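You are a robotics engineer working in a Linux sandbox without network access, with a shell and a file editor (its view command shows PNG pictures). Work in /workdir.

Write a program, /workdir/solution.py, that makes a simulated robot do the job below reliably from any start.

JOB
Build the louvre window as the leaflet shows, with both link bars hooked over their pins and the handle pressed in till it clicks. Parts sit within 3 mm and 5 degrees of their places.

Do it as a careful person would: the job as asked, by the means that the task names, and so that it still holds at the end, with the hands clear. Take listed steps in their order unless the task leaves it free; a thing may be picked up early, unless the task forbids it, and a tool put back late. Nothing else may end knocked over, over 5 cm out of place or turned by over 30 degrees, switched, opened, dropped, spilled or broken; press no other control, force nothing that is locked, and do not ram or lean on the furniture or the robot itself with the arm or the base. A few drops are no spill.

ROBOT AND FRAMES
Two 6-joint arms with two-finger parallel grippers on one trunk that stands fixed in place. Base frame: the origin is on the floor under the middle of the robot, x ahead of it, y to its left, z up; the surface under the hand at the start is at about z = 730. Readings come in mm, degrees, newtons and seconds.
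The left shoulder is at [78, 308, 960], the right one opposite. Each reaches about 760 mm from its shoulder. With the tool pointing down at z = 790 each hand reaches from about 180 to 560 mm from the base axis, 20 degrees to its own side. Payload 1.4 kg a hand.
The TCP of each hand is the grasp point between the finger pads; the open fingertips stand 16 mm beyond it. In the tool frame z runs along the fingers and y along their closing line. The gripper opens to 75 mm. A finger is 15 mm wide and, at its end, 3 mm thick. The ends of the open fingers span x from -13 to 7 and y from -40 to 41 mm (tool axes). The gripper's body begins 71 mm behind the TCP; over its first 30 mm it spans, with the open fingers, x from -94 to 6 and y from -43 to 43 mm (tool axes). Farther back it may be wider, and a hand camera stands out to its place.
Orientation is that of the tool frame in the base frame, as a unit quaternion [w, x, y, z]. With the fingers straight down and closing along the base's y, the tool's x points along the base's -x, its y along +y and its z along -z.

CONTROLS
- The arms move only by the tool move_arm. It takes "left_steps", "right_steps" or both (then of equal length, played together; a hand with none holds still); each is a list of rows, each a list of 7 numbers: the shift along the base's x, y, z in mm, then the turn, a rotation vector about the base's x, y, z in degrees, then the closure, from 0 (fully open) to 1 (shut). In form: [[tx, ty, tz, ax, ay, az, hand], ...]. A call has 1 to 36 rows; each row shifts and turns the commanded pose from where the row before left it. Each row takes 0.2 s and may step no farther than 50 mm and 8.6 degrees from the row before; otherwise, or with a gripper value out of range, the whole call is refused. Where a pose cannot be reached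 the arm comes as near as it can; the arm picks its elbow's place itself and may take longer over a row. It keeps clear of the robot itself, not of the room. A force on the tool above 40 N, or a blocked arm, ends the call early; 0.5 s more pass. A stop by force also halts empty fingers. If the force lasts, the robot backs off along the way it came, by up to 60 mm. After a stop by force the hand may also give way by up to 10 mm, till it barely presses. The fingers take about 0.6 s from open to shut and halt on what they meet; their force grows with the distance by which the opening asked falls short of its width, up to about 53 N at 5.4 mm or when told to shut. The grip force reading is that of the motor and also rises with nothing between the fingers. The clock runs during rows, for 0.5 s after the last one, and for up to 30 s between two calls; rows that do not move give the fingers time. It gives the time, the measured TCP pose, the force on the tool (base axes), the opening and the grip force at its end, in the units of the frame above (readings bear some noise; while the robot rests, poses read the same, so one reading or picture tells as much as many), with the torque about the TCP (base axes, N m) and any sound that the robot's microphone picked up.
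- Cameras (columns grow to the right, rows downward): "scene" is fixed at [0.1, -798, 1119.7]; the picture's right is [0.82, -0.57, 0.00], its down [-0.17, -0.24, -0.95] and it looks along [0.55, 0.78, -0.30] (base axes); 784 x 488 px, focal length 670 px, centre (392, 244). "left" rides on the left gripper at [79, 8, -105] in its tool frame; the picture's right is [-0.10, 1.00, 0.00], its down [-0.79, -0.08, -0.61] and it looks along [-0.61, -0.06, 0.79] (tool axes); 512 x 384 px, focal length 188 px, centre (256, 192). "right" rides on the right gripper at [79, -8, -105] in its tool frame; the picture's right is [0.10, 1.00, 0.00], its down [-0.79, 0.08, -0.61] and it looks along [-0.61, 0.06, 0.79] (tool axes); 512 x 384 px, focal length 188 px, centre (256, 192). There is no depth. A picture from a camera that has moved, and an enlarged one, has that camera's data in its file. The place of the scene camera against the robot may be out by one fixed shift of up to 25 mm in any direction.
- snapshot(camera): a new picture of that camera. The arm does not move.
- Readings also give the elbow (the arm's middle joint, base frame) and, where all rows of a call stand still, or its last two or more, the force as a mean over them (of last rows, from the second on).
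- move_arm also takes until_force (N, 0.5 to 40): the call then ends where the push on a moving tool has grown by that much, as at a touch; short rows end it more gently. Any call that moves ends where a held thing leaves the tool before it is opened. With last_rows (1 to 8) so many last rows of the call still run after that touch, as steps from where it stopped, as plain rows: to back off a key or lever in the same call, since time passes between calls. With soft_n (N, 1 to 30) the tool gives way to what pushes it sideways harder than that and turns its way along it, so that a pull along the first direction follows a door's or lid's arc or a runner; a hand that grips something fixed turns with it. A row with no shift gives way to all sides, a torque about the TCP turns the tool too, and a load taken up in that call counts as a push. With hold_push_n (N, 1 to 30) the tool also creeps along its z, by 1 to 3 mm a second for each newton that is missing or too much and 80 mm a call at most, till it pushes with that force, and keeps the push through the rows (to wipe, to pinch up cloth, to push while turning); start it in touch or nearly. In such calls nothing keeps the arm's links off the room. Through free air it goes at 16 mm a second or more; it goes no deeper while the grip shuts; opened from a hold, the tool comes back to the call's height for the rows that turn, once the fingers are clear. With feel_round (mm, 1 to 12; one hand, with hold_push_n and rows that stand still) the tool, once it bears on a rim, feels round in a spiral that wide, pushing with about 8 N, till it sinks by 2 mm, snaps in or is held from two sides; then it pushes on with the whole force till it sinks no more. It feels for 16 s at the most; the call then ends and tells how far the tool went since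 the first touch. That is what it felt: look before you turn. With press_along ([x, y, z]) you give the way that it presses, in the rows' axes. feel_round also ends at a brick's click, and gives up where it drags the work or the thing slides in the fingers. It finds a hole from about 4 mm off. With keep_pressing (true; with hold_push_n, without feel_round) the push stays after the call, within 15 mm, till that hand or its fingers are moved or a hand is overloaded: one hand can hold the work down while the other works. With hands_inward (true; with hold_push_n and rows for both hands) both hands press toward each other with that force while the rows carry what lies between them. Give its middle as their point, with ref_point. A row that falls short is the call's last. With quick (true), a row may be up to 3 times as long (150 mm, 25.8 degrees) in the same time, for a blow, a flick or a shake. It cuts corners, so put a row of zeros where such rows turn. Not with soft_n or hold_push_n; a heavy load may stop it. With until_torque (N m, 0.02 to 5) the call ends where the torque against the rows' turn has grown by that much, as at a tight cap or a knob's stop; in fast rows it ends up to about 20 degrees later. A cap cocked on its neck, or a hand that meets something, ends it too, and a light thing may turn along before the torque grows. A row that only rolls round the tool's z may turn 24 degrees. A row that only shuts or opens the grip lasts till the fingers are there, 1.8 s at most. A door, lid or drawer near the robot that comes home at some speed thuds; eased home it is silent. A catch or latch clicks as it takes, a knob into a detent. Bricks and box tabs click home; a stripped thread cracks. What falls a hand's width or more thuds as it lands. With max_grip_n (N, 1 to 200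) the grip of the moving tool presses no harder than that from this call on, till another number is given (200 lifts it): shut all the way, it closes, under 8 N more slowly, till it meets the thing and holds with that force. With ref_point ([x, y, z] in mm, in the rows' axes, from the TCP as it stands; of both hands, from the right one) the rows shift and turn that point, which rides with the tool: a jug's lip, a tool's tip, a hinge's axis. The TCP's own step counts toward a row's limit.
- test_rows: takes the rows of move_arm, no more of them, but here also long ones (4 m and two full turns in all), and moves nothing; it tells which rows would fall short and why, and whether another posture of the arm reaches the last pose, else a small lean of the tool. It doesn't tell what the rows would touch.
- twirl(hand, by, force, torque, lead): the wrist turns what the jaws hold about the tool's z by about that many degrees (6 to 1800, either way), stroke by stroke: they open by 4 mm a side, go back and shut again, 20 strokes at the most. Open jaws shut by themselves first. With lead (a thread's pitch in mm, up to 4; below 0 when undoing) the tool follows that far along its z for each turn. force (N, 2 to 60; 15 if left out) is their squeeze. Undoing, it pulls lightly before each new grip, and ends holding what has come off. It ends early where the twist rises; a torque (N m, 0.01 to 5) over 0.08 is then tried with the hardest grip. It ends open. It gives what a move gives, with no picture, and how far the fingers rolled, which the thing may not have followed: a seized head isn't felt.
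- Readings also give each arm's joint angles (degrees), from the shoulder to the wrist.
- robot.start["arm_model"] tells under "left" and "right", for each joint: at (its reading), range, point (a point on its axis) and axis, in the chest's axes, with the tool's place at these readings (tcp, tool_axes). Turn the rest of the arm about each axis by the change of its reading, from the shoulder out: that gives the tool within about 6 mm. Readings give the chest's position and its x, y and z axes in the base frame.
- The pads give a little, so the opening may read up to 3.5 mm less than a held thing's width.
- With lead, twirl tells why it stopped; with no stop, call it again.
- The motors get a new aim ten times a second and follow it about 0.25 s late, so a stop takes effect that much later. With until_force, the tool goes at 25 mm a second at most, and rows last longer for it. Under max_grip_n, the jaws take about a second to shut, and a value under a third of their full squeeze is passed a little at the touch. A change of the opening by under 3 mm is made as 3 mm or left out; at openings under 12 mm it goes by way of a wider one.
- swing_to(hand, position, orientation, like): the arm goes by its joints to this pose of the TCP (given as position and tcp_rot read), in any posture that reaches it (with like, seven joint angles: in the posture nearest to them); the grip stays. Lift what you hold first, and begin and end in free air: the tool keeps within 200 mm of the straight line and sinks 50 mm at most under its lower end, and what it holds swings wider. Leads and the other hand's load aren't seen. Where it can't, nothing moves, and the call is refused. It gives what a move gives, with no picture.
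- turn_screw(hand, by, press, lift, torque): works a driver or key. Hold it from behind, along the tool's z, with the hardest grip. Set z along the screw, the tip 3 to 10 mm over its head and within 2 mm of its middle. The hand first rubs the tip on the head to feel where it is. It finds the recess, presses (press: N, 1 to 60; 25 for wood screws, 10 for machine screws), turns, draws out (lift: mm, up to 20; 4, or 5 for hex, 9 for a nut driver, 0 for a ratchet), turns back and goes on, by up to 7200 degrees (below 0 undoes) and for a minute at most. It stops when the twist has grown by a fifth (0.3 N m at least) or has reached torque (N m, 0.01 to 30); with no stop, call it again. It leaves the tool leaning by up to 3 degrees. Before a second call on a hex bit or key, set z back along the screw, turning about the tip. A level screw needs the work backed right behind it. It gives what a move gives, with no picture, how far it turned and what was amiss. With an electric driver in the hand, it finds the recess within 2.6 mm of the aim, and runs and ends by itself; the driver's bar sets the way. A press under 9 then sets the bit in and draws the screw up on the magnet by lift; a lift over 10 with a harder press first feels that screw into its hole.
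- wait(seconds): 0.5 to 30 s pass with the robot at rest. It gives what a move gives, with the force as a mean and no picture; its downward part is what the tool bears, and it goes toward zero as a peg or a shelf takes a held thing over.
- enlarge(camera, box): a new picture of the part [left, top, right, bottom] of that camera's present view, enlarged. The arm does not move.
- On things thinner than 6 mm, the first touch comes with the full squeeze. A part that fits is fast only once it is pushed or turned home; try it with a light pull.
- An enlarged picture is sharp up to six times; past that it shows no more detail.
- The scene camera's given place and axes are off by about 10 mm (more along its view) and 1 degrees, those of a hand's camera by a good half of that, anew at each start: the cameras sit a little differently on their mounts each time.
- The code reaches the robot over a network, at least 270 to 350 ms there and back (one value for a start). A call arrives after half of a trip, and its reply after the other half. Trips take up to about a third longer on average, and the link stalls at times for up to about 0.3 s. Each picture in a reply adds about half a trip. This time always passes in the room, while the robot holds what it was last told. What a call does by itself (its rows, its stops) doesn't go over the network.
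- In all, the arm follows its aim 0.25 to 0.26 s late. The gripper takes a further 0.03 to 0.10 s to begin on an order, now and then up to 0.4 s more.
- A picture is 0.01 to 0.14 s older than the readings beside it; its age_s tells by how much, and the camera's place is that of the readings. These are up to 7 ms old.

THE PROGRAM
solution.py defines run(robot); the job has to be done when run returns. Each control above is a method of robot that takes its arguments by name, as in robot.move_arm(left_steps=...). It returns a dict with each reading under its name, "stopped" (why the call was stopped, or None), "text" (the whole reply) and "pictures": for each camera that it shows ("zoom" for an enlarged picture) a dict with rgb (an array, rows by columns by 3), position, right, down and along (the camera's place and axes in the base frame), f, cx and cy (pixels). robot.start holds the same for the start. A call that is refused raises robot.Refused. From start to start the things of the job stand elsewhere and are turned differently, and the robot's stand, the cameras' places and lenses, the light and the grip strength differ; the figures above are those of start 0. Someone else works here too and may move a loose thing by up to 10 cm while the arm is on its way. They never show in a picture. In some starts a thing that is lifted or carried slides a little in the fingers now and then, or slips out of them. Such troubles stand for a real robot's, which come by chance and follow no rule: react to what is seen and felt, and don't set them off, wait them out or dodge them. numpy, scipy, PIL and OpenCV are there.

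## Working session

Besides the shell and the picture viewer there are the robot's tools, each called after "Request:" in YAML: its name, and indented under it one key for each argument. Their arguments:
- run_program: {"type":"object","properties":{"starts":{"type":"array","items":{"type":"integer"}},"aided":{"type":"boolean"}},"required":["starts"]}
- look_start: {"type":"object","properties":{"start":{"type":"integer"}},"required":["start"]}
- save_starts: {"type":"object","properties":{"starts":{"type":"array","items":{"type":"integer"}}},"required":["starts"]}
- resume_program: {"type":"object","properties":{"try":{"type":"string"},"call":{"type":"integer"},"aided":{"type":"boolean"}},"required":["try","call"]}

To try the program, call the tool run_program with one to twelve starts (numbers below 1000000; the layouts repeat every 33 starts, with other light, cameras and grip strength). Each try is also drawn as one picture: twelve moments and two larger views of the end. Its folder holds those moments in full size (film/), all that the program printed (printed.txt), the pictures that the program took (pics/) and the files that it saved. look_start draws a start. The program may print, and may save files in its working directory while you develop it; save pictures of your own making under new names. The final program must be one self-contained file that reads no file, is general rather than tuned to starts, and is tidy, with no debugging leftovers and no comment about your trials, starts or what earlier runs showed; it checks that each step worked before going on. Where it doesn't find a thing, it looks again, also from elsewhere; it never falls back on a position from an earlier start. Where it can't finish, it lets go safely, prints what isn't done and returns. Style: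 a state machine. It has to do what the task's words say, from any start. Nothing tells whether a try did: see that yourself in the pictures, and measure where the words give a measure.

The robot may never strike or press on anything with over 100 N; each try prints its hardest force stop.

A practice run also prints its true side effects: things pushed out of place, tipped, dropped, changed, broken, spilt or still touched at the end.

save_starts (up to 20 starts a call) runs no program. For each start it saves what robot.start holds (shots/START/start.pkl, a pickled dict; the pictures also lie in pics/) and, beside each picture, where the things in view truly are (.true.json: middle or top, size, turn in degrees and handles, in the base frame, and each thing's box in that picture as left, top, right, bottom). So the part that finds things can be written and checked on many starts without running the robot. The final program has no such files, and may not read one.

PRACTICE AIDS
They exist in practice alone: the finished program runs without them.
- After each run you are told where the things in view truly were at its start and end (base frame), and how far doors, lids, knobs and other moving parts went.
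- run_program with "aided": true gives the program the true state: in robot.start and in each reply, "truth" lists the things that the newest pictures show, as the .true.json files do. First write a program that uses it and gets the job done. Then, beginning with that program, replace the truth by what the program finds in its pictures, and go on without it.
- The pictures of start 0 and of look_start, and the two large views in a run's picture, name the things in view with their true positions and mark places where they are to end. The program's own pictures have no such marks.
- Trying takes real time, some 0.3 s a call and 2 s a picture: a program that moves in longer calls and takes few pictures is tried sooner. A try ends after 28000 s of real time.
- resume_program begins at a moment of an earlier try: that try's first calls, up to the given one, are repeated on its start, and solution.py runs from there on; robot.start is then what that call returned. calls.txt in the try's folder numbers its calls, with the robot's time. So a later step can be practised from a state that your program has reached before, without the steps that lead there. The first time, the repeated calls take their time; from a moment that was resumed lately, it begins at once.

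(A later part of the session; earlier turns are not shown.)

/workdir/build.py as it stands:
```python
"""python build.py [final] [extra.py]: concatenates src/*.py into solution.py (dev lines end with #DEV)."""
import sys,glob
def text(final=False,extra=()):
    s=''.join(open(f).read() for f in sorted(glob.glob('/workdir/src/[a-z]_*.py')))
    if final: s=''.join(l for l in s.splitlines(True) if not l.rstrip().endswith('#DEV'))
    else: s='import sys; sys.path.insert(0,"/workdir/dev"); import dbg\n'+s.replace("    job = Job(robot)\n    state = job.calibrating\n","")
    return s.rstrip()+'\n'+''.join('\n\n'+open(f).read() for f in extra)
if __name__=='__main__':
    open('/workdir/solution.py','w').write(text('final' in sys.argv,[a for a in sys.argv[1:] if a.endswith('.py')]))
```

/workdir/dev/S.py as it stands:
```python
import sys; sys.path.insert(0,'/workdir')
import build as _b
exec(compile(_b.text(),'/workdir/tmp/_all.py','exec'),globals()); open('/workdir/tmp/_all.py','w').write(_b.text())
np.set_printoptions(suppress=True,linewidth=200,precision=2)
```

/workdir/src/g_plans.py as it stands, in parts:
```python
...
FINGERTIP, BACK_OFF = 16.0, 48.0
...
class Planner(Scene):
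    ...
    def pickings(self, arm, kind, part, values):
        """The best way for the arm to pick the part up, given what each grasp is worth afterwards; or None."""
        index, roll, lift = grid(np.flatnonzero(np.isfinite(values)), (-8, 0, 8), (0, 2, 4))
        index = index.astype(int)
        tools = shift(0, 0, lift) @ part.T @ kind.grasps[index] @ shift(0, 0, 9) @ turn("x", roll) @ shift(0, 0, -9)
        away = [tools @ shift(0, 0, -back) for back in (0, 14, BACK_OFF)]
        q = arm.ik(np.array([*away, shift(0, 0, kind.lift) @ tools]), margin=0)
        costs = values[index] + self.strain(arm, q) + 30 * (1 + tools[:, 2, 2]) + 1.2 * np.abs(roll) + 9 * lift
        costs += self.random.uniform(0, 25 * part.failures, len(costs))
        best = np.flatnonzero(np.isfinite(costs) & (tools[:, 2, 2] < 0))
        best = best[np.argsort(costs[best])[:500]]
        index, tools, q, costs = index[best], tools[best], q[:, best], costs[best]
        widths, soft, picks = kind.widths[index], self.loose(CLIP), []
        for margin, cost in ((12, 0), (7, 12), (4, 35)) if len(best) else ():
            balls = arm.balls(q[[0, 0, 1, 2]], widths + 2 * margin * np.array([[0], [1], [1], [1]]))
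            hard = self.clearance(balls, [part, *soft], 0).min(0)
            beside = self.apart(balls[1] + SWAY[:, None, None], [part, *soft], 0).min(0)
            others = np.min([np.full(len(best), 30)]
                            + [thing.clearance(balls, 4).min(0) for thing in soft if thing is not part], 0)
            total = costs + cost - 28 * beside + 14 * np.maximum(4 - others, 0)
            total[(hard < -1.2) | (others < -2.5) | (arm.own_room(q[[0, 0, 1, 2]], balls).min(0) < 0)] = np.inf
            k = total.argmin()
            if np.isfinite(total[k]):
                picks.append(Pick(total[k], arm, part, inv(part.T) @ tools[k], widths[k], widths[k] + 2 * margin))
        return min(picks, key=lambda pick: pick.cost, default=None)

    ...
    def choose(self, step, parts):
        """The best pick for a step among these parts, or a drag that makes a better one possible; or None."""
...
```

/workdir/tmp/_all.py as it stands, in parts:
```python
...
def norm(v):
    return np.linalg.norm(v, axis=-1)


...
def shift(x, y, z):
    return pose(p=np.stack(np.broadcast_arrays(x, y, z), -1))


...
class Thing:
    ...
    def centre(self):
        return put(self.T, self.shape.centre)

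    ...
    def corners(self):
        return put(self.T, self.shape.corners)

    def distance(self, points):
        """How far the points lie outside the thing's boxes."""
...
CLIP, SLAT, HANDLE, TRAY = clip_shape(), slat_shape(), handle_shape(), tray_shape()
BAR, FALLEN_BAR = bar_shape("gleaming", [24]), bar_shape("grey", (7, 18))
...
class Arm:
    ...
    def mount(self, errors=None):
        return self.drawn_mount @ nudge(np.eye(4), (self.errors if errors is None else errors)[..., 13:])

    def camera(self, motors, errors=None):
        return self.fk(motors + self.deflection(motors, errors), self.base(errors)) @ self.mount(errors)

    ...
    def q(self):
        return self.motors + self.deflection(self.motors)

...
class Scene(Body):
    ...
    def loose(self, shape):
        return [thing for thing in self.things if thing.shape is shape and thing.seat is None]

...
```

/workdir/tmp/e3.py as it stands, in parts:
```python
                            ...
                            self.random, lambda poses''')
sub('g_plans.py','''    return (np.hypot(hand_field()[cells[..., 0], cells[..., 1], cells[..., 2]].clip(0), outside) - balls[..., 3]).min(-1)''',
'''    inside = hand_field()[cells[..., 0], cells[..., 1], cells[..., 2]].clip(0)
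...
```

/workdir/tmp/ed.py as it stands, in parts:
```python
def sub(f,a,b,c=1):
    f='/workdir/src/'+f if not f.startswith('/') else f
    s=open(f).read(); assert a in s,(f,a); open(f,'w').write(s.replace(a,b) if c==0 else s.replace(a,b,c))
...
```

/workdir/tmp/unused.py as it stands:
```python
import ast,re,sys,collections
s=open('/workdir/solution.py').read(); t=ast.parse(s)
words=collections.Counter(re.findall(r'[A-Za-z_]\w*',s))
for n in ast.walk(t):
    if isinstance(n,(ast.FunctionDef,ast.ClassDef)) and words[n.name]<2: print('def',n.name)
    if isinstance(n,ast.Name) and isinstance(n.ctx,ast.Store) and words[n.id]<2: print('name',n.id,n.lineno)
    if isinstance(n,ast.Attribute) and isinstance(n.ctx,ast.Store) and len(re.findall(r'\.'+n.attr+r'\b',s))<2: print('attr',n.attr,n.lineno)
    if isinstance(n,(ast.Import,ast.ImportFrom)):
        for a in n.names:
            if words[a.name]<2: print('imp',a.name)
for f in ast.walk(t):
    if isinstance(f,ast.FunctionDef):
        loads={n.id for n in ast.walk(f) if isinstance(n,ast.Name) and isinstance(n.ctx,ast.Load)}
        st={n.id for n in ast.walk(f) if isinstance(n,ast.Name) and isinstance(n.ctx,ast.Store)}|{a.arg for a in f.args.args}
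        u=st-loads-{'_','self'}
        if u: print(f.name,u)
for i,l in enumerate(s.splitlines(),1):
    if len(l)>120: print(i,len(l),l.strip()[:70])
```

```bash
cd /workdir; cat src/e_motion.py
```

```text
# ---------------------------------------------------------------- calibration

class Calibration:
    """Finds the arms' errors from all sightings of the fingers and of landmarks that lie flat on the table."""

    DOUBT = np.r_[1, 0.4, 0.6, 2.5, 2, 2.8, 0.4, 0.6, 9, 2.5, 2.5, 0.45, 0.45, 3.5, 3.5, 6, 0.35, 0.35, 0.35]
    USUAL = np.array([20.0, 25, 100, 50, 90, 0])
    SCATTER = np.array([0.7, 0.7, 0.7, 0.12, 0.12, 0.12])
    FLAT = np.eye(6)[[0, 1, 5]]

    def __init__(self, arms):
        self.arms, self.landmarks = arms, []
        self.sightings = {arm: [] for arm in arms}

    def add(self, outline, on_hand=False):
        """Notes where a camera stood, in the axes of the thing that it saw."""
        view, thing = outline.view, outline.thing
        if not on_hand and thing not in self.landmarks:
            self.landmarks.append(thing)
        A, b = outline.equations()
        lever = about_origin(view.eye) @ np.kron(np.eye(2), thing.T[:3, :3])
        H, g = lever.T @ A @ lever, -lever.T @ b
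        soften = np.linalg.inv(np.eye(6) + H * (self.SCATTER * (0.4 if on_hand else 1)) ** 2)
        H = soften @ H + np.diag([1e-3] * 3 + [1e-2] * 3)
        seen = nudge(inv(thing.T) @ view.T, np.linalg.solve(H, soften @ g))
        landmark = -1 if on_hand else self.landmarks.index(thing)
        self.sightings[view.arm].append((view.motors, seen, np.linalg.cholesky((H + H.T) / 2).T, landmark))

    def misses(self, x):
        """Weighted misses for each row of x: both arms' errors, then a nudge for each landmark.

        Besides the sightings it counts that the fingertips usually lie within some mm of where they are read.
        """
        marks = nudge(np.array([thing.T for thing in self.landmarks]), x[:, 38:].reshape(len(x), -1, 3) @ self.FLAT)
        out = []
        for k, arm in enumerate(self.arms):
            errors = x[:, None, 19 * k:19 * k + 19]
            usual = arm.fk(self.USUAL + arm.deflection(self.USUAL, errors), arm.base(errors))
            out.append(gap(usual, arm.fk(self.USUAL, arm.drawn_base)) * [0.3, 0.17, 0.3, 0, 0, 0])
            if self.sightings[arm]:
                motors, seen, weights, landmark = map(np.array, zip(*self.sightings[arm]))
                cameras = np.where(landmark[:, None, None] < 0, arm.mount(errors),
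                                   inv(marks)[:, landmark] @ arm.camera(motors, errors))
                out.append(np.einsum("nij,xnj->xni", weights, gap(cameras, seen)))
        return np.concatenate(out, 1)

    def solve(self):
        prior = np.diag(1 / np.r_[self.DOUBT, self.DOUBT, [200, 200, 50] * len(self.landmarks)] ** 2)
        for _ in range(3):
            x = np.concatenate([arm.errors for arm in self.arms] + [np.zeros(3 * len(self.landmarks))])
            misses = self.misses(x + 0.001 * np.eye(len(x) + 1, len(x), -1))
            trust = (1 + np.sum(misses[0] ** 2, 1, keepdims=True) / 25) ** -0.5
            J, r = ((misses[1:] - misses[0]) * trust).reshape(len(x), -1).T / 0.001, (misses[0] * trust).ravel()
            x -= np.linalg.solve(J.T @ J + prior, J.T @ r + prior @ x)
            for k, arm in enumerate(self.arms):
                arm.errors = x[19 * k:19 * k + 19]
            for thing, step in zip(self.landmarks, x[38:].reshape(-1, 3)):
                thing.T = nudge(thing.T, step @ self.FLAT)
        self.cov, self.chi = np.linalg.inv(J.T @ J + prior), np.sum(misses[0] ** 2, 1)  #DEV


# ---------------------------------------------------------------- moving and looking

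ROW_MM, ROW_DEGREES = 38.0, 7.0
CEILING = 1300.0
LEAST_STEP = np.array([0.08, 0.1, 0.1, 0.15, 0.2, 0.2])
REST = np.array([-20.0, 5, 108, 67, 90, 0])
JOINT_COST = np.array([1.3, 1.3, 1.1, 1.0, 1.0, 0.9])
TRUNK = block((-150, 30), (-60, 60), (0, 600))
SLAB = block((-1, 1), (-1, 1), (0.92, 1)) * PLATFORM_CORNER - TABLE * UP
PLATFORM = Shape([SLAB, TRUNK], 400, boxes=[np.vstack([SLAB, [0, 0, 0]]), TRUNK])


def between(balls, others):
    """The least distance from each set of balls to the other balls."""
    flat = balls.reshape(-1, 4)
    low, high = (others[:, :3] - others[:, 3:]).min(0), (others[:, :3] + others[:, 3:]).max(0)
    near = np.maximum(low - flat[:, :3], flat[:, :3] - high).max(1) < flat[:, 3] + 60
    room = np.full(len(flat), 60.0)
    if near.any():
        room[near] = (cdist(flat[near, :3], others[:, :3]) - others[:, 3]).min(1) - flat[near, 3]
    return room.reshape(balls.shape[:-1]).min(-1)


def fill(path, step):
    """The joint path with points put in, so that no joint moves by more than step between two."""
    legs = [np.linspace(a, b, int(np.abs(b - a).max() / step) + 2)[1:] for a, b in zip(path[:-1], path[1:])]
    return np.vstack([path[0], *legs])


class Body:
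    """The robot as a whole: takes pictures, and moves the arms clear of the things that it knows of."""

    def __init__(self, robot):
        self.robot = robot
        self.left, self.right = self.arms = [Arm(side, robot.start) for side in ("left", "right")]
        self.things = []
        self.random = np.random.default_rng(0)
        self.clicks = 0

    def other(self, arm):
        return self.right if arm is self.left else self.left

    # -- room

    def balls(self, arm, q=None, opening=None, load=True):
        """The arm as balls, with the part that it holds."""
        q = arm.q if q is None else q
        balls = arm.balls(q, arm.opening if opening is None else opening)
        if load and arm.held:
            balls = np.concatenate([balls, carry(arm.fk(q) @ arm.grip, arm.held.shape.balls)], -2)
        return balls

    def apart(self, balls, skip=(), most=30.0):
        """The least distance from each set of balls to the things on the table, up to a bound."""
        return np.min([thing.clearance(balls, most) for thing in self.things if thing not in skip], 0)

    def clearance(self, balls, skip=(), most=30.0):
        """The same, with the table and the cloths that hang above it."""
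        room = np.minimum(balls[..., 2] - balls[..., 3] - TABLE, CEILING - balls[..., 2] - balls[..., 3]).min(-1)
        return np.minimum(room, self.apart(balls, skip, most))

    def room(self, arm, q, others, opening=None):
        """Clearance of the arm at these joint angles; the other arm counts as 12 mm thicker than it is."""
        balls = self.balls(arm, q, opening)
        return np.min([self.clearance(balls), between(balls, others) - 12, arm.own_room(q, balls)], 0)

    def route(self, arm, goal, others, opening=None, margin=14.0):
        """A short, free joint path to the goal, or None: a road map whose edges are checked when needed."""
        ends = np.array([arm.q, goal])
        ends_room = self.room(arm, ends, others, opening)
        if ends_room[1] < -2:
            dbg.log("goal blocked", arm.side, ends_room, self.clearance(self.balls(arm, goal, opening)))  #DEV
            return None

        def is_free(a, b):
            q = fill([a, b], 2.0)
            tools = arm.fk(np.vstack([q, ends]))[:, :3, 3]
            needed = np.minimum((ends_room - 2 + 0.25 * cdist(tools[:-2], tools[-2:])).min(1), margin)
            return all((self.room(arm, q[k::3], others, opening) >= needed[k::3]).all() for k in range(min(3, len(q))))

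        if is_free(*ends):
            arm.trail.extend(ends)
            return ends
        tools = arm.fk(ends)
        lifts = [shift(0, 0, h) @ tools for h in (40, 90, 150)] + [tools @ shift(0, 0, -h) for h in (50, 110)]
        nodes, more = ends, np.vstack([REST, arm.ik(np.vstack(lifts)), *arm.trail])
        cost, checked = np.zeros((0, 0)), set()
        for spread in (12, 20, 28):
            mix = np.clip(self.random.uniform(-0.4, 1.4, (500, 1)) + self.random.normal(0, 0.15, (500, 6)), 0, 1)
            more = np.vstack([more, ends[0] + mix * (ends[1] - ends[0]) + self.random.normal(0, spread, (500, 6))])
            more = more[arm.room(more) > 2][:280]
            nodes, more = np.vstack([nodes, more[self.room(arm, more, others, opening) > margin][:80]]), more[:0]
            known, cost = cost, cdist(nodes * JOINT_COST, nodes * JOINT_COST) ** 1.15 + 20
            cost[:len(known), :len(known)] = known
            for _ in range(120):
                lengths, before = dijkstra(cost, indices=0, return_predecessors=True)
                if np.isinf(lengths[1]):
                    break
                chain = [1]
                while chain[0]:
                    chain.insert(0, before[chain[0]])
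                for edge in zip(chain[:-1], chain[1:]):
                    if edge not in checked and not is_free(*nodes[list(edge)]):
                        cost[edge] = cost[edge[::-1]] = np.inf
                        break
                    checked.add(edge)
                else:
                    arm.trail.extend(nodes[chain])
                    return nodes[chain]
        dbg.log("no route", arm.side, ends_room, len(nodes), ends)  #DEV
        return None

    # -- moving

    @staticmethod
    def pace(arm, path, speed):
        """The joint path cut into rows of at most speed mm, eased in and out."""
        q = fill(path, 1.0)
        tools = arm.fk(q)
        steps = gap(tools[1:], tools[:-1])
        spin = np.maximum(norm(steps[:, 3:]), np.abs(np.diff(q, axis=0)).max(1))
        way = np.r_[0, np.cumsum(np.maximum(norm(steps[:, :3]) / speed, spin / min(ROW_DEGREES, speed / 2)) + 1e-9)]
        count = int(np.ceil(way[-1] + 0.9))
        strides = np.r_[0.55, np.ones(count - 2), 0.55] if count > 2 else np.ones(count)
        marks = np.cumsum(strides) / strides.sum() * way[-1]
        return np.stack([np.interp(marks, way, column) for column in q.T], -1)

    def call(self, method, **arguments):
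        reply = getattr(self.robot, method)(**arguments)
        if "left_position" in reply:
            for arm in self.arms:
                arm.read(reply)
        dbg.called(method, reply)  #DEV
        self.clicks += bool(re.search("snap|click", str(reply.get("heard"))))
        return reply

    def send(self, aims, rest=0):
        """Plays the arms' motor aims, a row for each, led by the held part's weight; tells whether all rows ran."""
        rows, passed = {}, {}
        for arm, series in aims.items():
            leads, rows[arm], passed[arm] = arm.bearing(series), [], [arm.aim]
            tools = arm.fk(np.vstack([arm.aim + arm.lead, series + leads]), arm.drawn_base)
            for step, aim in zip(gap(tools[1:], tools[:-1]), series):
                parts = int(max(norm(step[:3]) / 49.5, norm(step[3:]) / 8.5)) + 1
                rows[arm] += [[*map(float, step / parts), arm.closure]] * parts
                passed[arm] += list(np.linspace(passed[arm][-1], aim, parts + 1)[1:])
            arm.aim, arm.lead = series[-1], leads[-1]
        count = max(map(len, rows.values())) + rest
        for arm in rows:
            rows[arm] += [[0.0] * 6 + [arm.closure]] * (count - len(rows[arm]))
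        for k in range(0, count, 36):
            reply = self.call("move_arm", **{arm.side + "_steps": rows[arm][k:k + 36] for arm in rows})
            short = re.search(r"out of reach.*?row (\d+)", reply["text"])
            if reply["stopped"] or short:
                dbg.log("CUT", reply["stopped"], [l for l in reply["text"].splitlines() if "out of reach" in l])  #DEV
                for arm in rows:
                    last = [arm.motors] if reply["stopped"] else passed[arm][:k + int(short[1]) + 1][-2:]
                    arm.aim = np.clip(arm.motors, np.min(last, 0), np.max(last, 0))
                    arm.lead = arm.bearing(arm.aim) * (not reply["stopped"])
                return False
        return True

    def follow(self, plans, rest=0, trust=0.35):
        """Moves the arms through rows of true joint angles; each aim leads its joint by that joint's friction.

        In free air, a joint that slid to its end tells where its aim really is; trust is the share taken over.
        """
        aims, ends = {}, {}
        for arm, rows in plans.items():
            motors, aim, slid, aims[arm] = arm.motors, arm.aim, np.zeros(6), []
            for q in rows:
                step = q - arm.deflection(q) - motors
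                onward = step * slid > 0
                moves = onward | (np.abs(step) > LEAST_STEP)
                slid = np.where(moves, slid * onward + step, slid)
                motors = motors + step * moves
                aim = np.where(moves, motors + arm.friction(q) * np.sign(step), aim)
                aims[arm].append(aim)
            ends[arm] = motors, np.abs(slid) > 0.25
        done = self.send({arm: np.array(series) for arm, series in aims.items()}, rest)
        dbg.moved(self, plans, done)  #DEV
        if any(arm.held and arm.opening < SHUT for arm in self.arms):
            raise Setback("the part has slipped out")
        if not done:
            raise Stopped("an arm was stopped on its way")
        for arm, (motors, telling) in ends.items():
            arm.aim = arm.aim + trust * np.clip(arm.motors - motors, -1.5, 1.5) * telling

    def ways(self, goals):
        """Rows that take the arms to their goals, in an order in which they can go one after the other; or None."""
        for order in itertools.permutations(goals):
            plans, at = {}, {}
            for arm in order:
                other, opening = self.other(arm), arm.opening if arm.held else FULL_OPENING * (1 - arm.closure)
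                path = self.route(arm, goals[arm], self.balls(other, at.get(other)), opening)
                if path is None:
                    break
                plans[arm], at[arm] = self.pace(arm, path, ROW_MM), goals[arm]
            else:
                return plans
        return None

    def travel(self, goals):
        """Takes one or both arms to joint goals through free air; where they bar each other, by way of their rests."""
        for _ in range(5):
            out = [{arm: REST} for arm in self.arms if np.abs(arm.q - REST).max() > 4]
            plans = next(filter(None, map(self.ways, [goals, *out])), None)
            if plans is None:
                break
            for some in [plans] if self.keep_apart(plans) else [{arm: plans[arm]} for arm in plans]:
                self.follow(some)
                for arm, rows in some.items():
                    self.take_stock(arm, rows[-1])
            if all(np.abs(arm.q - q).max() < 4 for arm, q in goals.items()):
                return
        raise Setback("there is no free way for the arms")

    def take_stock(self, arm, q):
        """An arm that ends far from its goal in free air has met something, or else its aim was misjudged."""
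        miss = arm.q - q
        excess = miss - np.clip(miss, -1.5, 1.5)
        if excess.any() and norm(arm.force) > 13:
            self.ease_off(arm)
            raise Stopped(f"the {arm.side} arm has met something")
        arm.aim = arm.aim + excess

    def ease_off(self, arm, rows=3):
        self.send({arm: np.linspace(arm.aim, arm.motors, rows + 1)[1:]})

    def keep_apart(self, plans):
        if len(plans) < 2:
            return True
        count = max(map(len, plans.values()))
        one, two = (self.balls(arm, rows[np.minimum(np.arange(count), len(rows) - 1)]) for arm, rows in plans.items())
        return min(between(a, b) for a, b in zip(one, two)) > 30

    def line(self, arm, *poses):
        """Joint angles along straight lines through tool poses."""
        lines = []
        for start, goal in zip(poses, poses[1:]):
            step = gap(goal, start)
            count = int(max(norm(step[:3]) / 6, norm(step[3:]) / 3)) + 2
            lines.append(arm.ik(nudge(start, np.linspace(0, 1, count)[:, None] * step), margin=-1.5))
        if np.isnan(np.vstack(lines)).any():
            raise Setback(f"the {arm.side} hand can't go straight to where it should")
        return np.vstack(lines)

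    def glide(self, arm, *goals, speed=15.0, trust=0.35):
        """Moves the tool along straight lines through the poses."""
        self.follow({arm: self.pace(arm, self.line(arm, arm.tool, *goals), speed)}, trust=trust)

    def settle(self, arm, goal, way, within, points=np.zeros((1, 3))):
        """Comes to a pose in free air along a way, with all joints sliding to the last.

        It tries again while points that ride with the tool miss their places.
        """
        q, before = self.line(arm, goal, shift(*(-8 * way)) @ goal)[[0, -1]]
        run_up = np.copysign(np.maximum(np.abs(before - q), 0.5), before - q + 0.05)
        far = False
        for _ in range(4):
            rows = self.pace(arm, self.line(arm, arm.tool, arm.fk(q + run_up)), 15)
            self.follow({arm: np.vstack([rows, q + np.outer([0.65, 0.35, 0.12, 0], run_up)])}, trust=0.65)
            miss = put(arm.tool, points) - put(goal, points)
            if norm(miss - 0.65 * np.outer(miss @ way, way)).max() < within:
                return
            if far and norm(miss).max() > 6:
                raise Setback(f"something is in the {arm.side} hand's way")
            far = norm(miss).max() > 6

    def bear_down(self, arm, goal, force, point):
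        """Moves to a pose while pushing down with a force at a point, and eases off again."""
        q = self.pace(arm, self.line(arm, arm.tool, goal), 10)
        leads = arm.yielding(q, -force * UP, put(arm.fk(q) @ inv(arm.tool), point))
        rising = np.linspace(arm.q, q[0] + leads[0], 3 + int(force / 5))[1:]
        with contextlib.suppress(Stopped):
            self.follow({arm: np.vstack([rising, q + leads])}, rest=1, trust=0)
        self.ease_off(arm, 2 + int(force / 10))

    def set_fingers(self, arm, opening):
        arm.closure = float(np.clip(1 - opening / FULL_OPENING, 0, 1))
        self.send({each: each.aim[None] for each in self.arms if each is arm or each.held})

    # -- looking

    def look(self, arm, points=None, margin=12.0):
        """A picture from a hand's camera: its whole view, or the part that holds the points, with a margin (mm)."""
        if points is None:
            picture = self.call("snapshot", camera=arm.side)["pictures"][arm.side]
        else:
            whole = arm.lens
            size, local = np.array(whole["rgb"].shape[1::-1]), put(inv(arm.camera(arm.motors)), points)
            depth = np.maximum(local[:, 2:], 30)
            pixels, rim = local[:, :2] / depth * whole["f"] + [whole["cx"], whole["cy"]], margin * whole["f"] / depth
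            low, high = np.clip([(pixels - rim).min(0), (pixels + rim).max(0)], 0, size)
            span = size * np.clip(((high - low) / size).max(), 1 / 6, 1)
            corner = np.clip((low + high - span) / 2, 0, size - span)
            box = [int(edge) for edge in np.r_[corner, corner + span].round()]
            picture = self.call("enlarge", camera=arm.side, box=box)["pictures"]["zoom"]
        view = View(picture, arm, np.vstack([self.balls(each, load=False) for each in self.arms]))
        dbg.seen(view)  #DEV
        return view

    def vantage(self, arm, points, distances, cost, others, skip=()):
        """Joint angles from which the arm's camera has a free sight of the points, or None.

        cost(directions, q) rates the directions from the points to the camera; a degree of travel counts 1.
        The others are the other arm's balls in each of its postures; in the first it must not block the sight.
        Places with a straight way to the arm's rest go first.
        """
        count, target = 16000, points.mean(0)
        rise = np.arcsin(self.random.uniform(0.45, 1, count))
        azimuth, roll = self.random.uniform(-np.pi, np.pi, (2, count))
        directions = np.c_[np.cos(rise) * np.cos(azimuth), np.cos(rise) * np.sin(azimuth), np.sin(rise)]
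        eyes = target + directions * self.random.uniform(*distances, (count, 1))
        rays = np.c_[self.random.uniform(-0.55, 0.55, count), self.random.uniform(-0.55, -0.25, count), np.ones(count)]
        sights = heading(-directions, np.c_[np.cos(roll), np.sin(roll), 0 * roll], eyes)
        cameras = sights @ inv(heading(rays, [1, 0, 0]))
        q = arm.ik(cameras @ inv(arm.mount()), margin=5)
        directions, eyes, cameras, q = (each[np.isfinite(q[:, 0])] for each in (directions, eyes, cameras, q))
        local = put(inv(cameras), points)
        u, v = np.abs(local[..., 0] / local[..., 2]), local[..., 1] / local[..., 2]
        share = np.clip((PLATFORM_CORNER[2] - points[:, 2]) / (eyes[:, 2:] - points[:, 2]), 0, 1)
        behind_platform = (PLATFORM_CORNER[0] - points[:, 0] - share * (eyes[:, :1] - points[:, 0])) / 200
        lost = np.max([u - 1.25, -0.95 - v, v + 0.1 - 0.3 * np.maximum(u - 0.35, 0), behind_platform], 0)
        costs = norm((q - arm.q) * JOINT_COST) + cost(directions, q) + 1500 * np.clip(lost, 0, 0.3).mean(1)
        options = []
        for batch in np.array_split(np.argsort(costs)[:800], 20):
            if not len(batch) or len(options) >= 50:
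                break
            for k in batch[self.room(arm, q[batch], np.vstack(others)) > 20]:
                sight = beads(target + 45 * directions[k], eyes[k], 4, 8)
                if self.clearance(sight, skip) > 0 and between(sight, others[0]) > 15:
                    options.append(q[k])
                    if self.room(arm, fill([REST, q[k]], 5), others[0]).min() > 12:
                        return q[k]
        return options[0] if options else None
```

```bash
cd /workdir; python tmp/sheet.py /tmp/s1.png 3 runs/035_start1045/fit/003_0.jpg runs/035_start1045/fit/003_1.jpg runs/035_start1045/fit/003_2.jpg runs/035_start1045/fit/008_0.jpg runs/035_start1045/fit/008_1.jpg runs/035_start1045/fit/008_2.jpg; grep -n "class Thing" -A45 src/a_geometry.py src/b_models.py | head -90; cat tmp/dcase.py
```

```text
src/a_geometry.py:222:class Thing:
src/a_geometry.py-223-    """A shape at a pose. A part notes how well it was seen, its failures, and its place in the frame once seated."""
src/a_geometry.py-224-
src/a_geometry.py-225-    def __init__(self, shape, T):
src/a_geometry.py-226-        self.shape, self.T, self.merit, self.failures, self.seat = shape, T, 0.0, 0, None
src/a_geometry.py-227-
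src/a_geometry.py-228-    @property
src/a_geometry.py-229-    def centre(self):
src/a_geometry.py-230-        return put(self.T, self.shape.centre)
src/a_geometry.py-231-
src/a_geometry.py-232-    @property
src/a_geometry.py-233-    def balls(self):
src/a_geometry.py-234-        return carry(self.T, self.shape.balls)
src/a_geometry.py-235-
src/a_geometry.py-236-    @property
src/a_geometry.py-237-    def corners(self):
src/a_geometry.py-238-        return put(self.T, self.shape.corners)
src/a_geometry.py-239-
src/a_geometry.py-240-    def distance(self, points):
src/a_geometry.py-241-        """How far the points lie outside the thing's boxes."""
src/a_geometry.py-242-        local, least = np.moveaxis(put(inv(self.T), points), -1, 0).astype(np.float32, order="C"), np.inf
src/a_geometry.py-243-        for low, high in self.shape.boxes.astype(np.float32):
src/a_geometry.py-244-            x, y, z = (np.maximum(a - along, along - b) for a, along, b in zip(low, local, high))
src/a_geometry.py-245-            outside = np.sqrt(np.maximum(x, 0) ** 2 + np.maximum(y, 0) ** 2 + np.maximum(z, 0) ** 2)
src/a_geometry.py-246-            least = np.minimum(least, outside + np.minimum(np.maximum(np.maximum(x, y), z), 0))
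src/a_geometry.py-247-        return least
src/a_geometry.py-248-
src/a_geometry.py-249-    def clearance(self, balls, most=30.0):
src/a_geometry.py-250-        """The least distance to each set of balls, up to a bound."""
src/a_geometry.py-251-        flat, corners = balls.reshape(-1, 4), self.corners
src/a_geometry.py-252-        near = np.flatnonzero(flat[:, 2] - flat[:, 3] < corners[:, 2].max() + most)
src/a_geometry.py-253-        for k in (1, 0):
src/a_geometry.py-254-            near = near[np.abs(flat[near, k] - corners[:, k].mean()) < np.ptp(corners[:, k]) / 2 + flat[near, 3] + most]
src/a_geometry.py-255-        room = np.full(balls.shape[:-2], most, float)
src/a_geometry.py-256-        np.minimum.at(room.reshape(-1), near // balls.shape[-2], self.distance(flat[near, :3]) - flat[near, 3])
src/a_geometry.py-257-        return room
src/a_geometry.py-258-
src/a_geometry.py-259-
import sys,pickle,glob,os,re,time
sys.path.insert(0,'dev'); from S import *; import S as SS, replay; dbg.G=vars(SS)
SS._Job=SS.Job
BARCASES=[('033_start1030','045_searching',(622,-305,735)),('033_start1030','075_searching',(622,-305,735)),('033_start1031','049_searching',(497,-129,777)),
 ('034_start1030','044_searching',(548,-247,743)),('034_start1030','062_searching',(548,-247,743)),('034_start1031','048_searching',(502,-197,777)),('034_start1031','072_searching',(502,-197,777)),('034_start1031','060_searching',(502,-197,777)),('034_start1031','099_searching',(502,-197,777))]
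SLATCASES=[('033_start1040','047_searching',(440,130,766)),('033_start1041','046_searching',(421,23,761)),('033_start1042','044_searching',(285,64,758)),('034_start1040','048_searching',(446,129,766)),('034_start1040','060_searching',(446,129,766)),('034_start1041','044_searching',(498,272,803)),('034_start1041','064_searching',(499,298,767)),('034_start1042','044_searching',(286,61,757)),('034_start1042','056_searching',(286,61,757))]
def case(run,st):
    J=replay.job(SS,run,st); got=[]
    J.find_strays=lambda *a: got.append(a)
    J.missing=lambda s:1
    J.searching(); del J.find_strays
    return (J,*got[0])
```

View /tmp/s1.png

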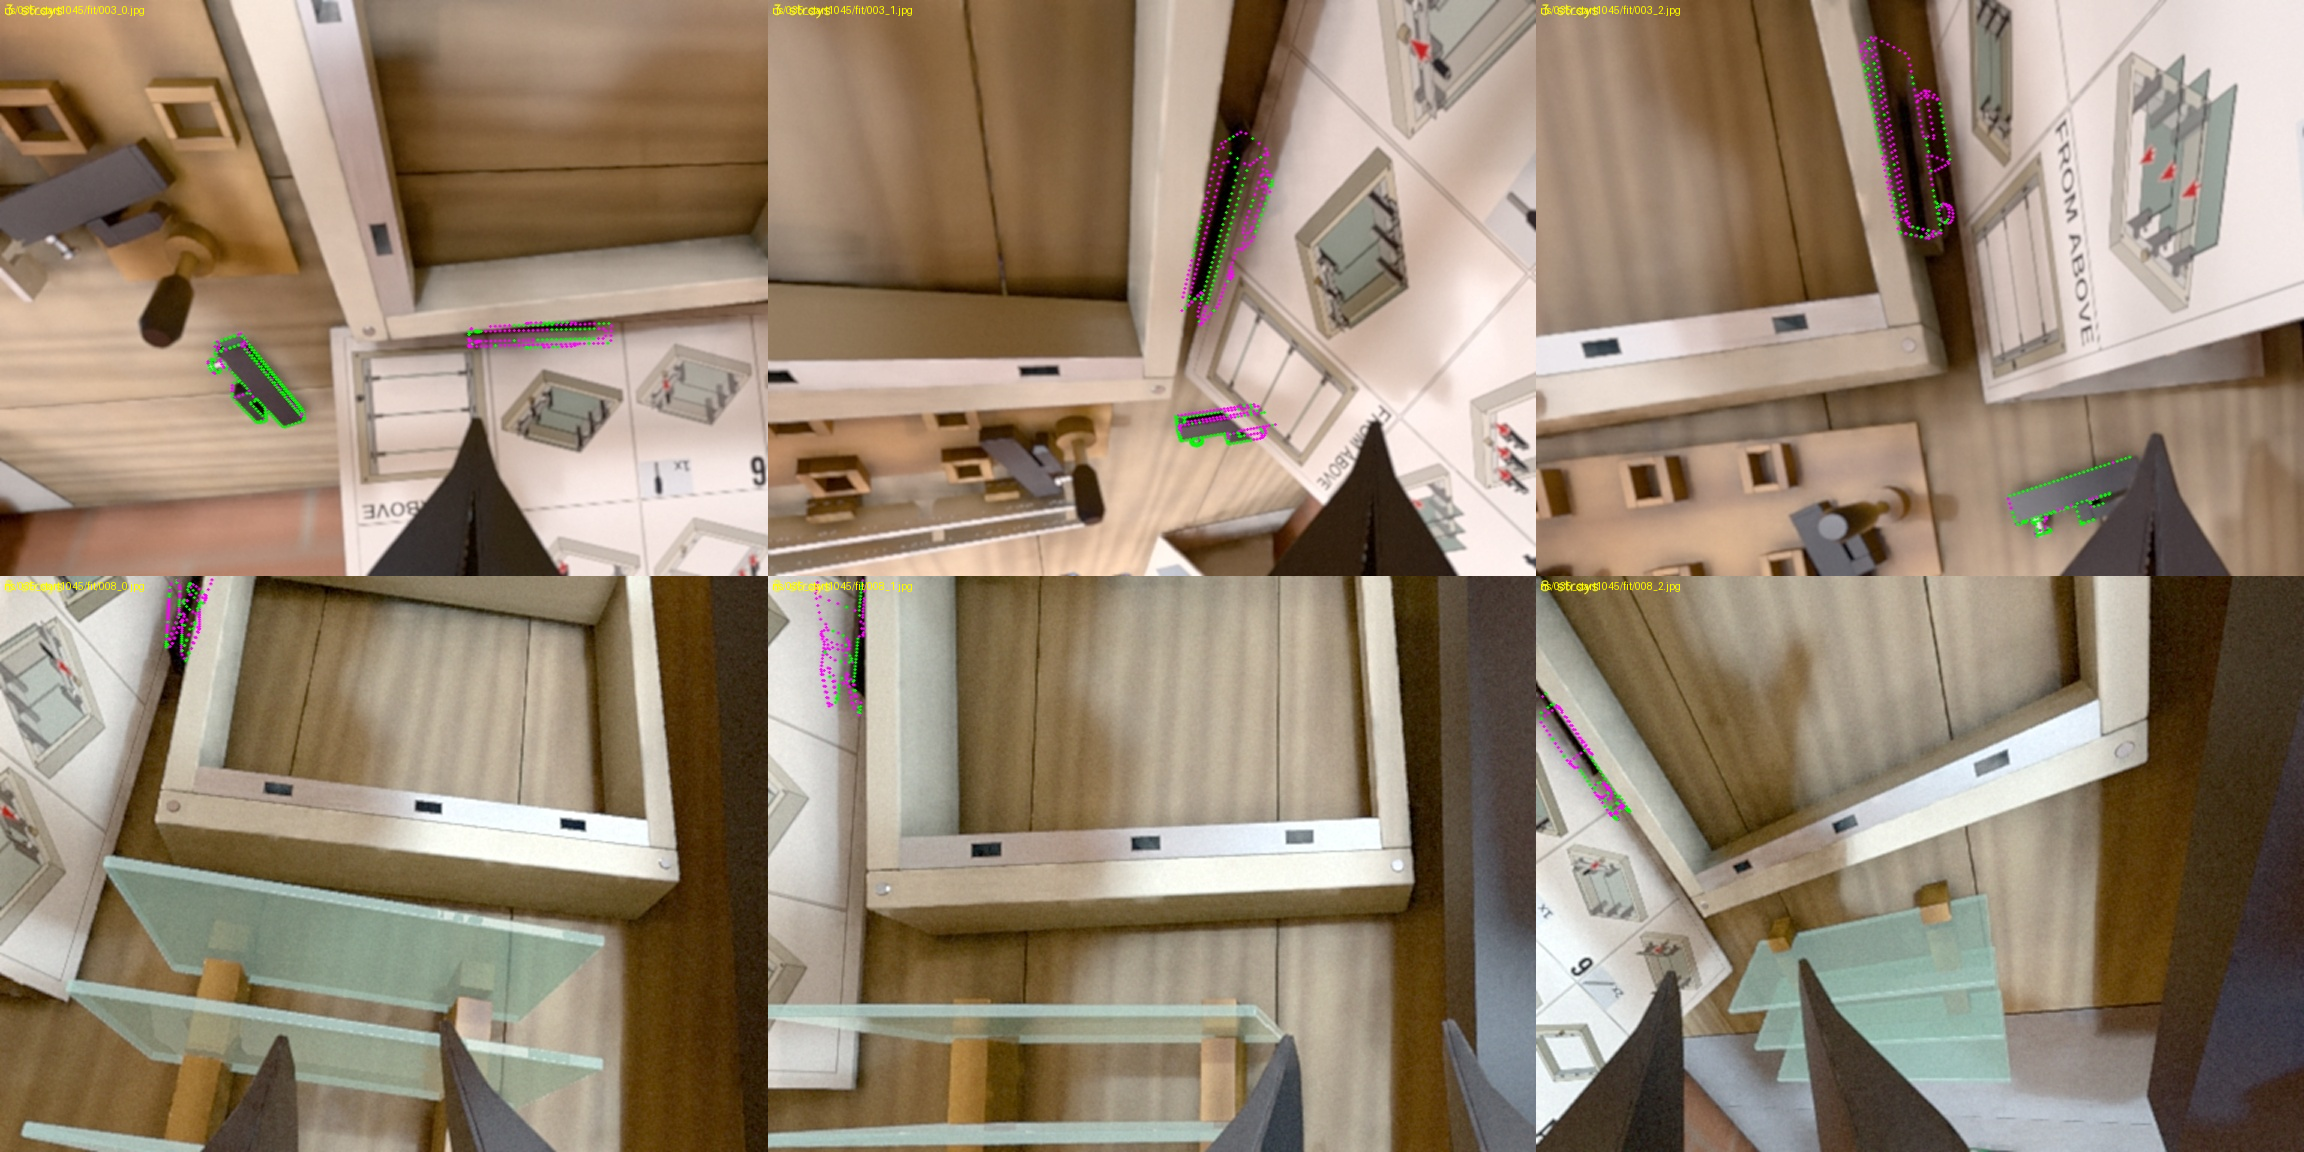

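```bash
cd /workdir; python - <<'E'
import sys; sys.path.insert(0,'tmp')
from ed import *
sub('g_plans.py','''        index, tools, q, costs = index[best], tools[best], q[:, best], costs[best]
''','''        index, tools, q, costs = index[best], tools[best], q[:, best], costs[best]
        eyes = (tools @ shift(0, 0, -BACK_OFF) @ arm.mount())[:, :3, 3]
        costs += 250 * (self.frame.distance(np.linspace(part.centre, eyes, 40)[3:]).min(0) < 0)
''')
sub('g_plans.py','''        """The best way for the arm to pick the part up, given what each grasp is worth afterwards; or None."""
''','''        """The best way for the arm to pick the part up, given what each grasp is worth afterwards; or None.

        It shuns ways on which the frame hides the part from the hand's camera.
        """
''')
E
python build.py; ls runs/035_start1041/st | tr '\n' ' '
cat > tmp/t41.py <<'E'
import sys
sys.path.insert(0,'dev'); from S import *; import S as SS, replay; dbg.G=vars(SS); SS._Job=SS.Job
for st in ('063_choosing','072_choosing','087_choosing','051_choosing'):
    J=replay.job(SS,'035_start1041',st)
    parts=[p for p in J.loose(CLIP) if norm(p.centre[:2]-[325,-240])<30]
    plan=J.choose(J.step,parts)
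    print(st,type(plan).__name__,plan.arm.side,plan.cost)
    if isinstance(plan,Pick):
        t=plan.part.T@plan.grasp; print(t[:3].round(2), (t@shift(0,0,-BACK_OFF)@plan.arm.mount())[:3,3].round())
E
python tmp/t41.py 2>&1 | tail -40
```

```text
000_calibrating.pkl 014_surveying.pkl 036_choosing.pkl 036_picking.pkl 043_passing.pkl 043_routing.pkl 045_choosing.pkl 045_recovering.pkl 045_searching.pkl 051_choosing.pkl 051_dragging.pkl 057_choosing.pkl 057_searching.pkl 063_choosing.pkl 063_picking.pkl 065_recovering.pkl 066_choosing.pkl 066_searching.pkl 072_choosing.pkl 072_picking.pkl 074_recovering.pkl 075_choosing.pkl 075_searching.pkl 081_choosing.pkl 081_searching.pkl 087_choosing.pkl 087_picking.pkl 089_recovering.pkl 090_choosing.pkl 090_searching.pkl 096_giving_up.pkl 096_parking.pkl [   6] picks [('left', array([ 322., -246.,  737.]), 215, 60), ('right', array([ 322., -246.,  737.]), 283, 60)]
063_choosing Pick left 215.44543993914897
[[   0.08    1.      0.05  322.48]
 [   0.88   -0.05   -0.48 -232.28]
 [  -0.47    0.08   -0.88  749.31]] [331. -88. 848.]
[   9] picks [('left', array([ 323., -246.,  736.]), 248, 120), ('right', array([ 323., -246.,  736.]), 316, 120)]
072_choosing Pick left 248.93441759687792
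[[   0.04    1.     -0.01  324.48]
 [   0.87   -0.04   -0.5  -223.59]
 [  -0.5     0.01   -0.87  748.02]] [340. -77. 843.]
[  12] picks [('left', array([ 323., -245.,  735.]), 306, 240), ('right', array([ 323., -245.,  735.]), 315, 240)]
087_choosing Pick left 306.9493278983919
[[   0.04    1.     -0.01  324.61]
 [   0.87   -0.04   -0.49 -222.74]
 [  -0.49    0.01   -0.87  747.31]] [340. -77. 843.]
[  15] picks [('left', array([ 333., -228.,  736.]), 856, 0), ('right', array([ 333., -228.,  736.]), 426, 0)]
[  21] drags [('left', array([ 333., -228.,  736.]), 384, array([-54.82, -24.04,  25.  ])), ('right', array([ 333., -228.,  736.]), 349, array([-25., -25.,   0.]))]
051_choosing Drag right 349.4879303175153
```

```bash
cd /workdir; python - <<'E'
import sys; sys.path.insert(0,'tmp')
from ed import *
sub('g_plans.py','''        eyes = (tools @ shift(0, 0, -BACK_OFF) @ arm.mount())[:, :3, 3]
        costs += 250 * (self.frame.distance(np.linspace(part.centre, eyes, 40)[3:]).min(0) < 0)
''','''        eyes = (tools @ shift(0, 0, -BACK_OFF) @ arm.mount())[:, None, :3, 3]
        costs += 300 * (self.frame.distance(np.linspace(part.corners, eyes, 30)[2:]).min(0) < 0).mean(1)
''')
E
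python build.py; python tmp/t41.py 2>&1 | tail -40; python - <<'E'
import sys
sys.path.insert(0,'/workdir/dev'); from S import *
print(CLIP.corners.shape, SLAT.corners.shape, BAR.corners.shape, HANDLE.corners.shape)
E
cat tmp/mockrun.py | head -60
```

```text
[   7] picks [('left', array([ 322., -246.,  737.]), 365, 60), ('right', array([ 322., -246.,  737.]), 283, 60)]
063_choosing Pick right 283.0783028247975
[[  -0.11   -0.99    0.1   322.02]
 [  -0.99    0.12    0.02 -236.74]
 [  -0.03   -0.1    -0.99  748.37]] [ 301. -316.  902.]
[   9] picks [('left', array([ 323., -246.,  736.]), 398, 120), ('right', array([ 323., -246.,  736.]), 316, 120)]
072_choosing Pick right 316.73164225550306
[[  -0.14   -0.99    0.06  323.81]
 [  -0.96    0.15    0.25 -230.33]
 [  -0.26   -0.03   -0.97  746.91]] [ 308. -343.  878.]
[  11] picks [('left', array([ 323., -245.,  735.]), 456, 240), ('right', array([ 323., -245.,  735.]), 315, 240)]
[  17] drags [('left', array([ 323., -245.,  735.]), 413, array([-52.55,   0.76,  25.  ])), ('right', array([ 323., -245.,  735.]), 401, array([   0., -125.,   -0.]))]
087_choosing Pick right 315.5839527430796
[[  -0.13   -0.99    0.06  323.01]
 [  -0.96    0.14    0.26 -238.42]
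 [  -0.26   -0.02   -0.97  748.12]] [ 308. -352.  879.]
[  19] picks [('left', array([ 333., -228.,  736.]), 868, 0), ('right', array([ 333., -228.,  736.]), 426, 0)]
[  24] drags [('left', array([ 333., -228.,  736.]), 384, array([-54.82, -24.04,  25.  ])), ('right', array([ 333., -228.,  736.]), 349, array([-25., -25.,   0.]))]
051_choosing Drag right 349.4879303175153
(8, 3) (8, 3) (8, 3) (8, 3)
import sys,time,os; sys.path.insert(0,'dev')
from S import *; import S as SS, world
dbg.G=vars(SS)
class V:
    def __init__(s,arm): s.arm=arm; s.T=arm.camera(arm.motors); s.T_read=s.T
SS.refit=lambda *a,**k:[]; SS.register=SS.refit; SS.support=lambda *a:(1,1000)
q=dbg.log; dbg.log=lambda *a:q(*a) if a[0] in('goal blocked','no route','drags') else None
for k in map(int,sys.argv[1:]):
    S=world.build(vars(SS),k,'Job'); S.surveyed=True; S.frame.merit=1; S.look=lambda arm,*a,**k:V(arm)
    n=len(S.loose(CLIP)); S.steps=S.steps[6-n:] if n<6 else S.steps
    ci=S.close_in; ph=S.press_home; dr=S.drag
    def close_in(arm,part,grasp,width):
        sf=S.set_fingers
        def f(a,o): S.robot.least[a.side]=width; sf(a,o)
        S.set_fingers=f; ci(arm,part,grasp,width); S.set_fingers=sf
    def drag(d): T=d.part.T; S.robot.least[d.arm.side]=0; dr(d); d.part.T=d.motion@T; d.part.merit=1
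    S.gauge=lambda *a,**k:1.; S.make_out=S.gauge; S.relocate_frame=lambda:0; wt=S.watch; WQ=[]
    def watch(arm,step,q):
        r=wt(arm,step,q); o=S.other(arm); WQ.append(-1 if r is REST else int(100*abs(unit((o.fk(r)@o.mount())[:3,3]-put(S.frame.T@step.seat,step.kind.shape.centre))@arm.fk(q)[:3,1]))); return r
    S.watch=watch; S.close_in=close_in; S.drag=drag; S.inspect=lambda *a:0; S.press_home=lambda arm,step:S.glide(arm,S.goal(arm,step))
    for a in S.arms: a.friction=lambda q:np.zeros(6); a.yielding=lambda q,f,p:0*q
    state=S.choosing; t0=time.time(); seq=''
    while state and S.detours<9:
        seq+=state.__name__[:2]+' '
        try: state=state()
        except Setback as e: print('  setback',12-len(S.steps),state.__name__,e); S.detours+=1; state=S.recovering
    print(k,'OK' if not S.steps else 'FAIL',n,seq.replace('ro ','').replace('ch pi ','').replace('li in ch ','| '),'calls',S.robot.n,'sim %d'%S.robot.t,'cpu %d'%(time.time()-t0),WQ,flush=True)
```

```bash
cd /workdir; (python tmp/mockrun.py 7 > /tmp/m1.txt 2>&1 &) ; python tmp/mockrun.py 9 > /tmp/m2.txt 2>&1; sleep 15; cat /tmp/m1.txt /tmp/m2.txt | cut -c1-250; python build.py final; python tmp/unused.py; wc solution.py; awk 'length>120' solution.py | wc -l; grep -n "dbg\|DEV\|open(\|pickle\|truth" solution.py; cp solution.py final_036.py; cp -r src src_036
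```

```text
[  25] goal blocked right [ 25.13 -50.01] 30.0
[  55] no route right [25.06  1.38] 151 [[ -9.66  46.21  81.39  63.68  37.73  48.8 ]
 [ 71.47   4.75 110.99  47.41 123.11  91.33]]
[  96] drags [('right', array([ 422., -378.,  738.]), 342, array([100., -50.,   0.])), ('right', array([ 430., -418.,  738.]), 317, array([ 25., -25.,   0.]))]
[ 101] goal blocked right [ 15.32 -29.89] 30.0
7 OK 6 pa | no pa | no pa | no pa | no ch dr pa | no pa | no | no | no | no | no | no | no pa  calls 189 sim 424 cpu 123 [82, 75, 61, 87, 85, 70, 80, 76, 56, 86, 87, 80]
[  39] goal blocked right [ 25.27 -33.12] 30.0
[  53] goal blocked right [23.53 -7.3 ] 30.0
[  86] goal blocked left [ 11.83 -56.91] 30.0
9 OK 6 | no pa | no pa | no pa | no pa | no pa pa | no | no | no | no | no | no | no pa  calls 180 sim 407 cpu 113 [86, 76, 62, 81, 82, 78, 81, 71, 71, 87, 87, 78]
imp numpy
def run
  2540  16764 133735 solution.py
0
```

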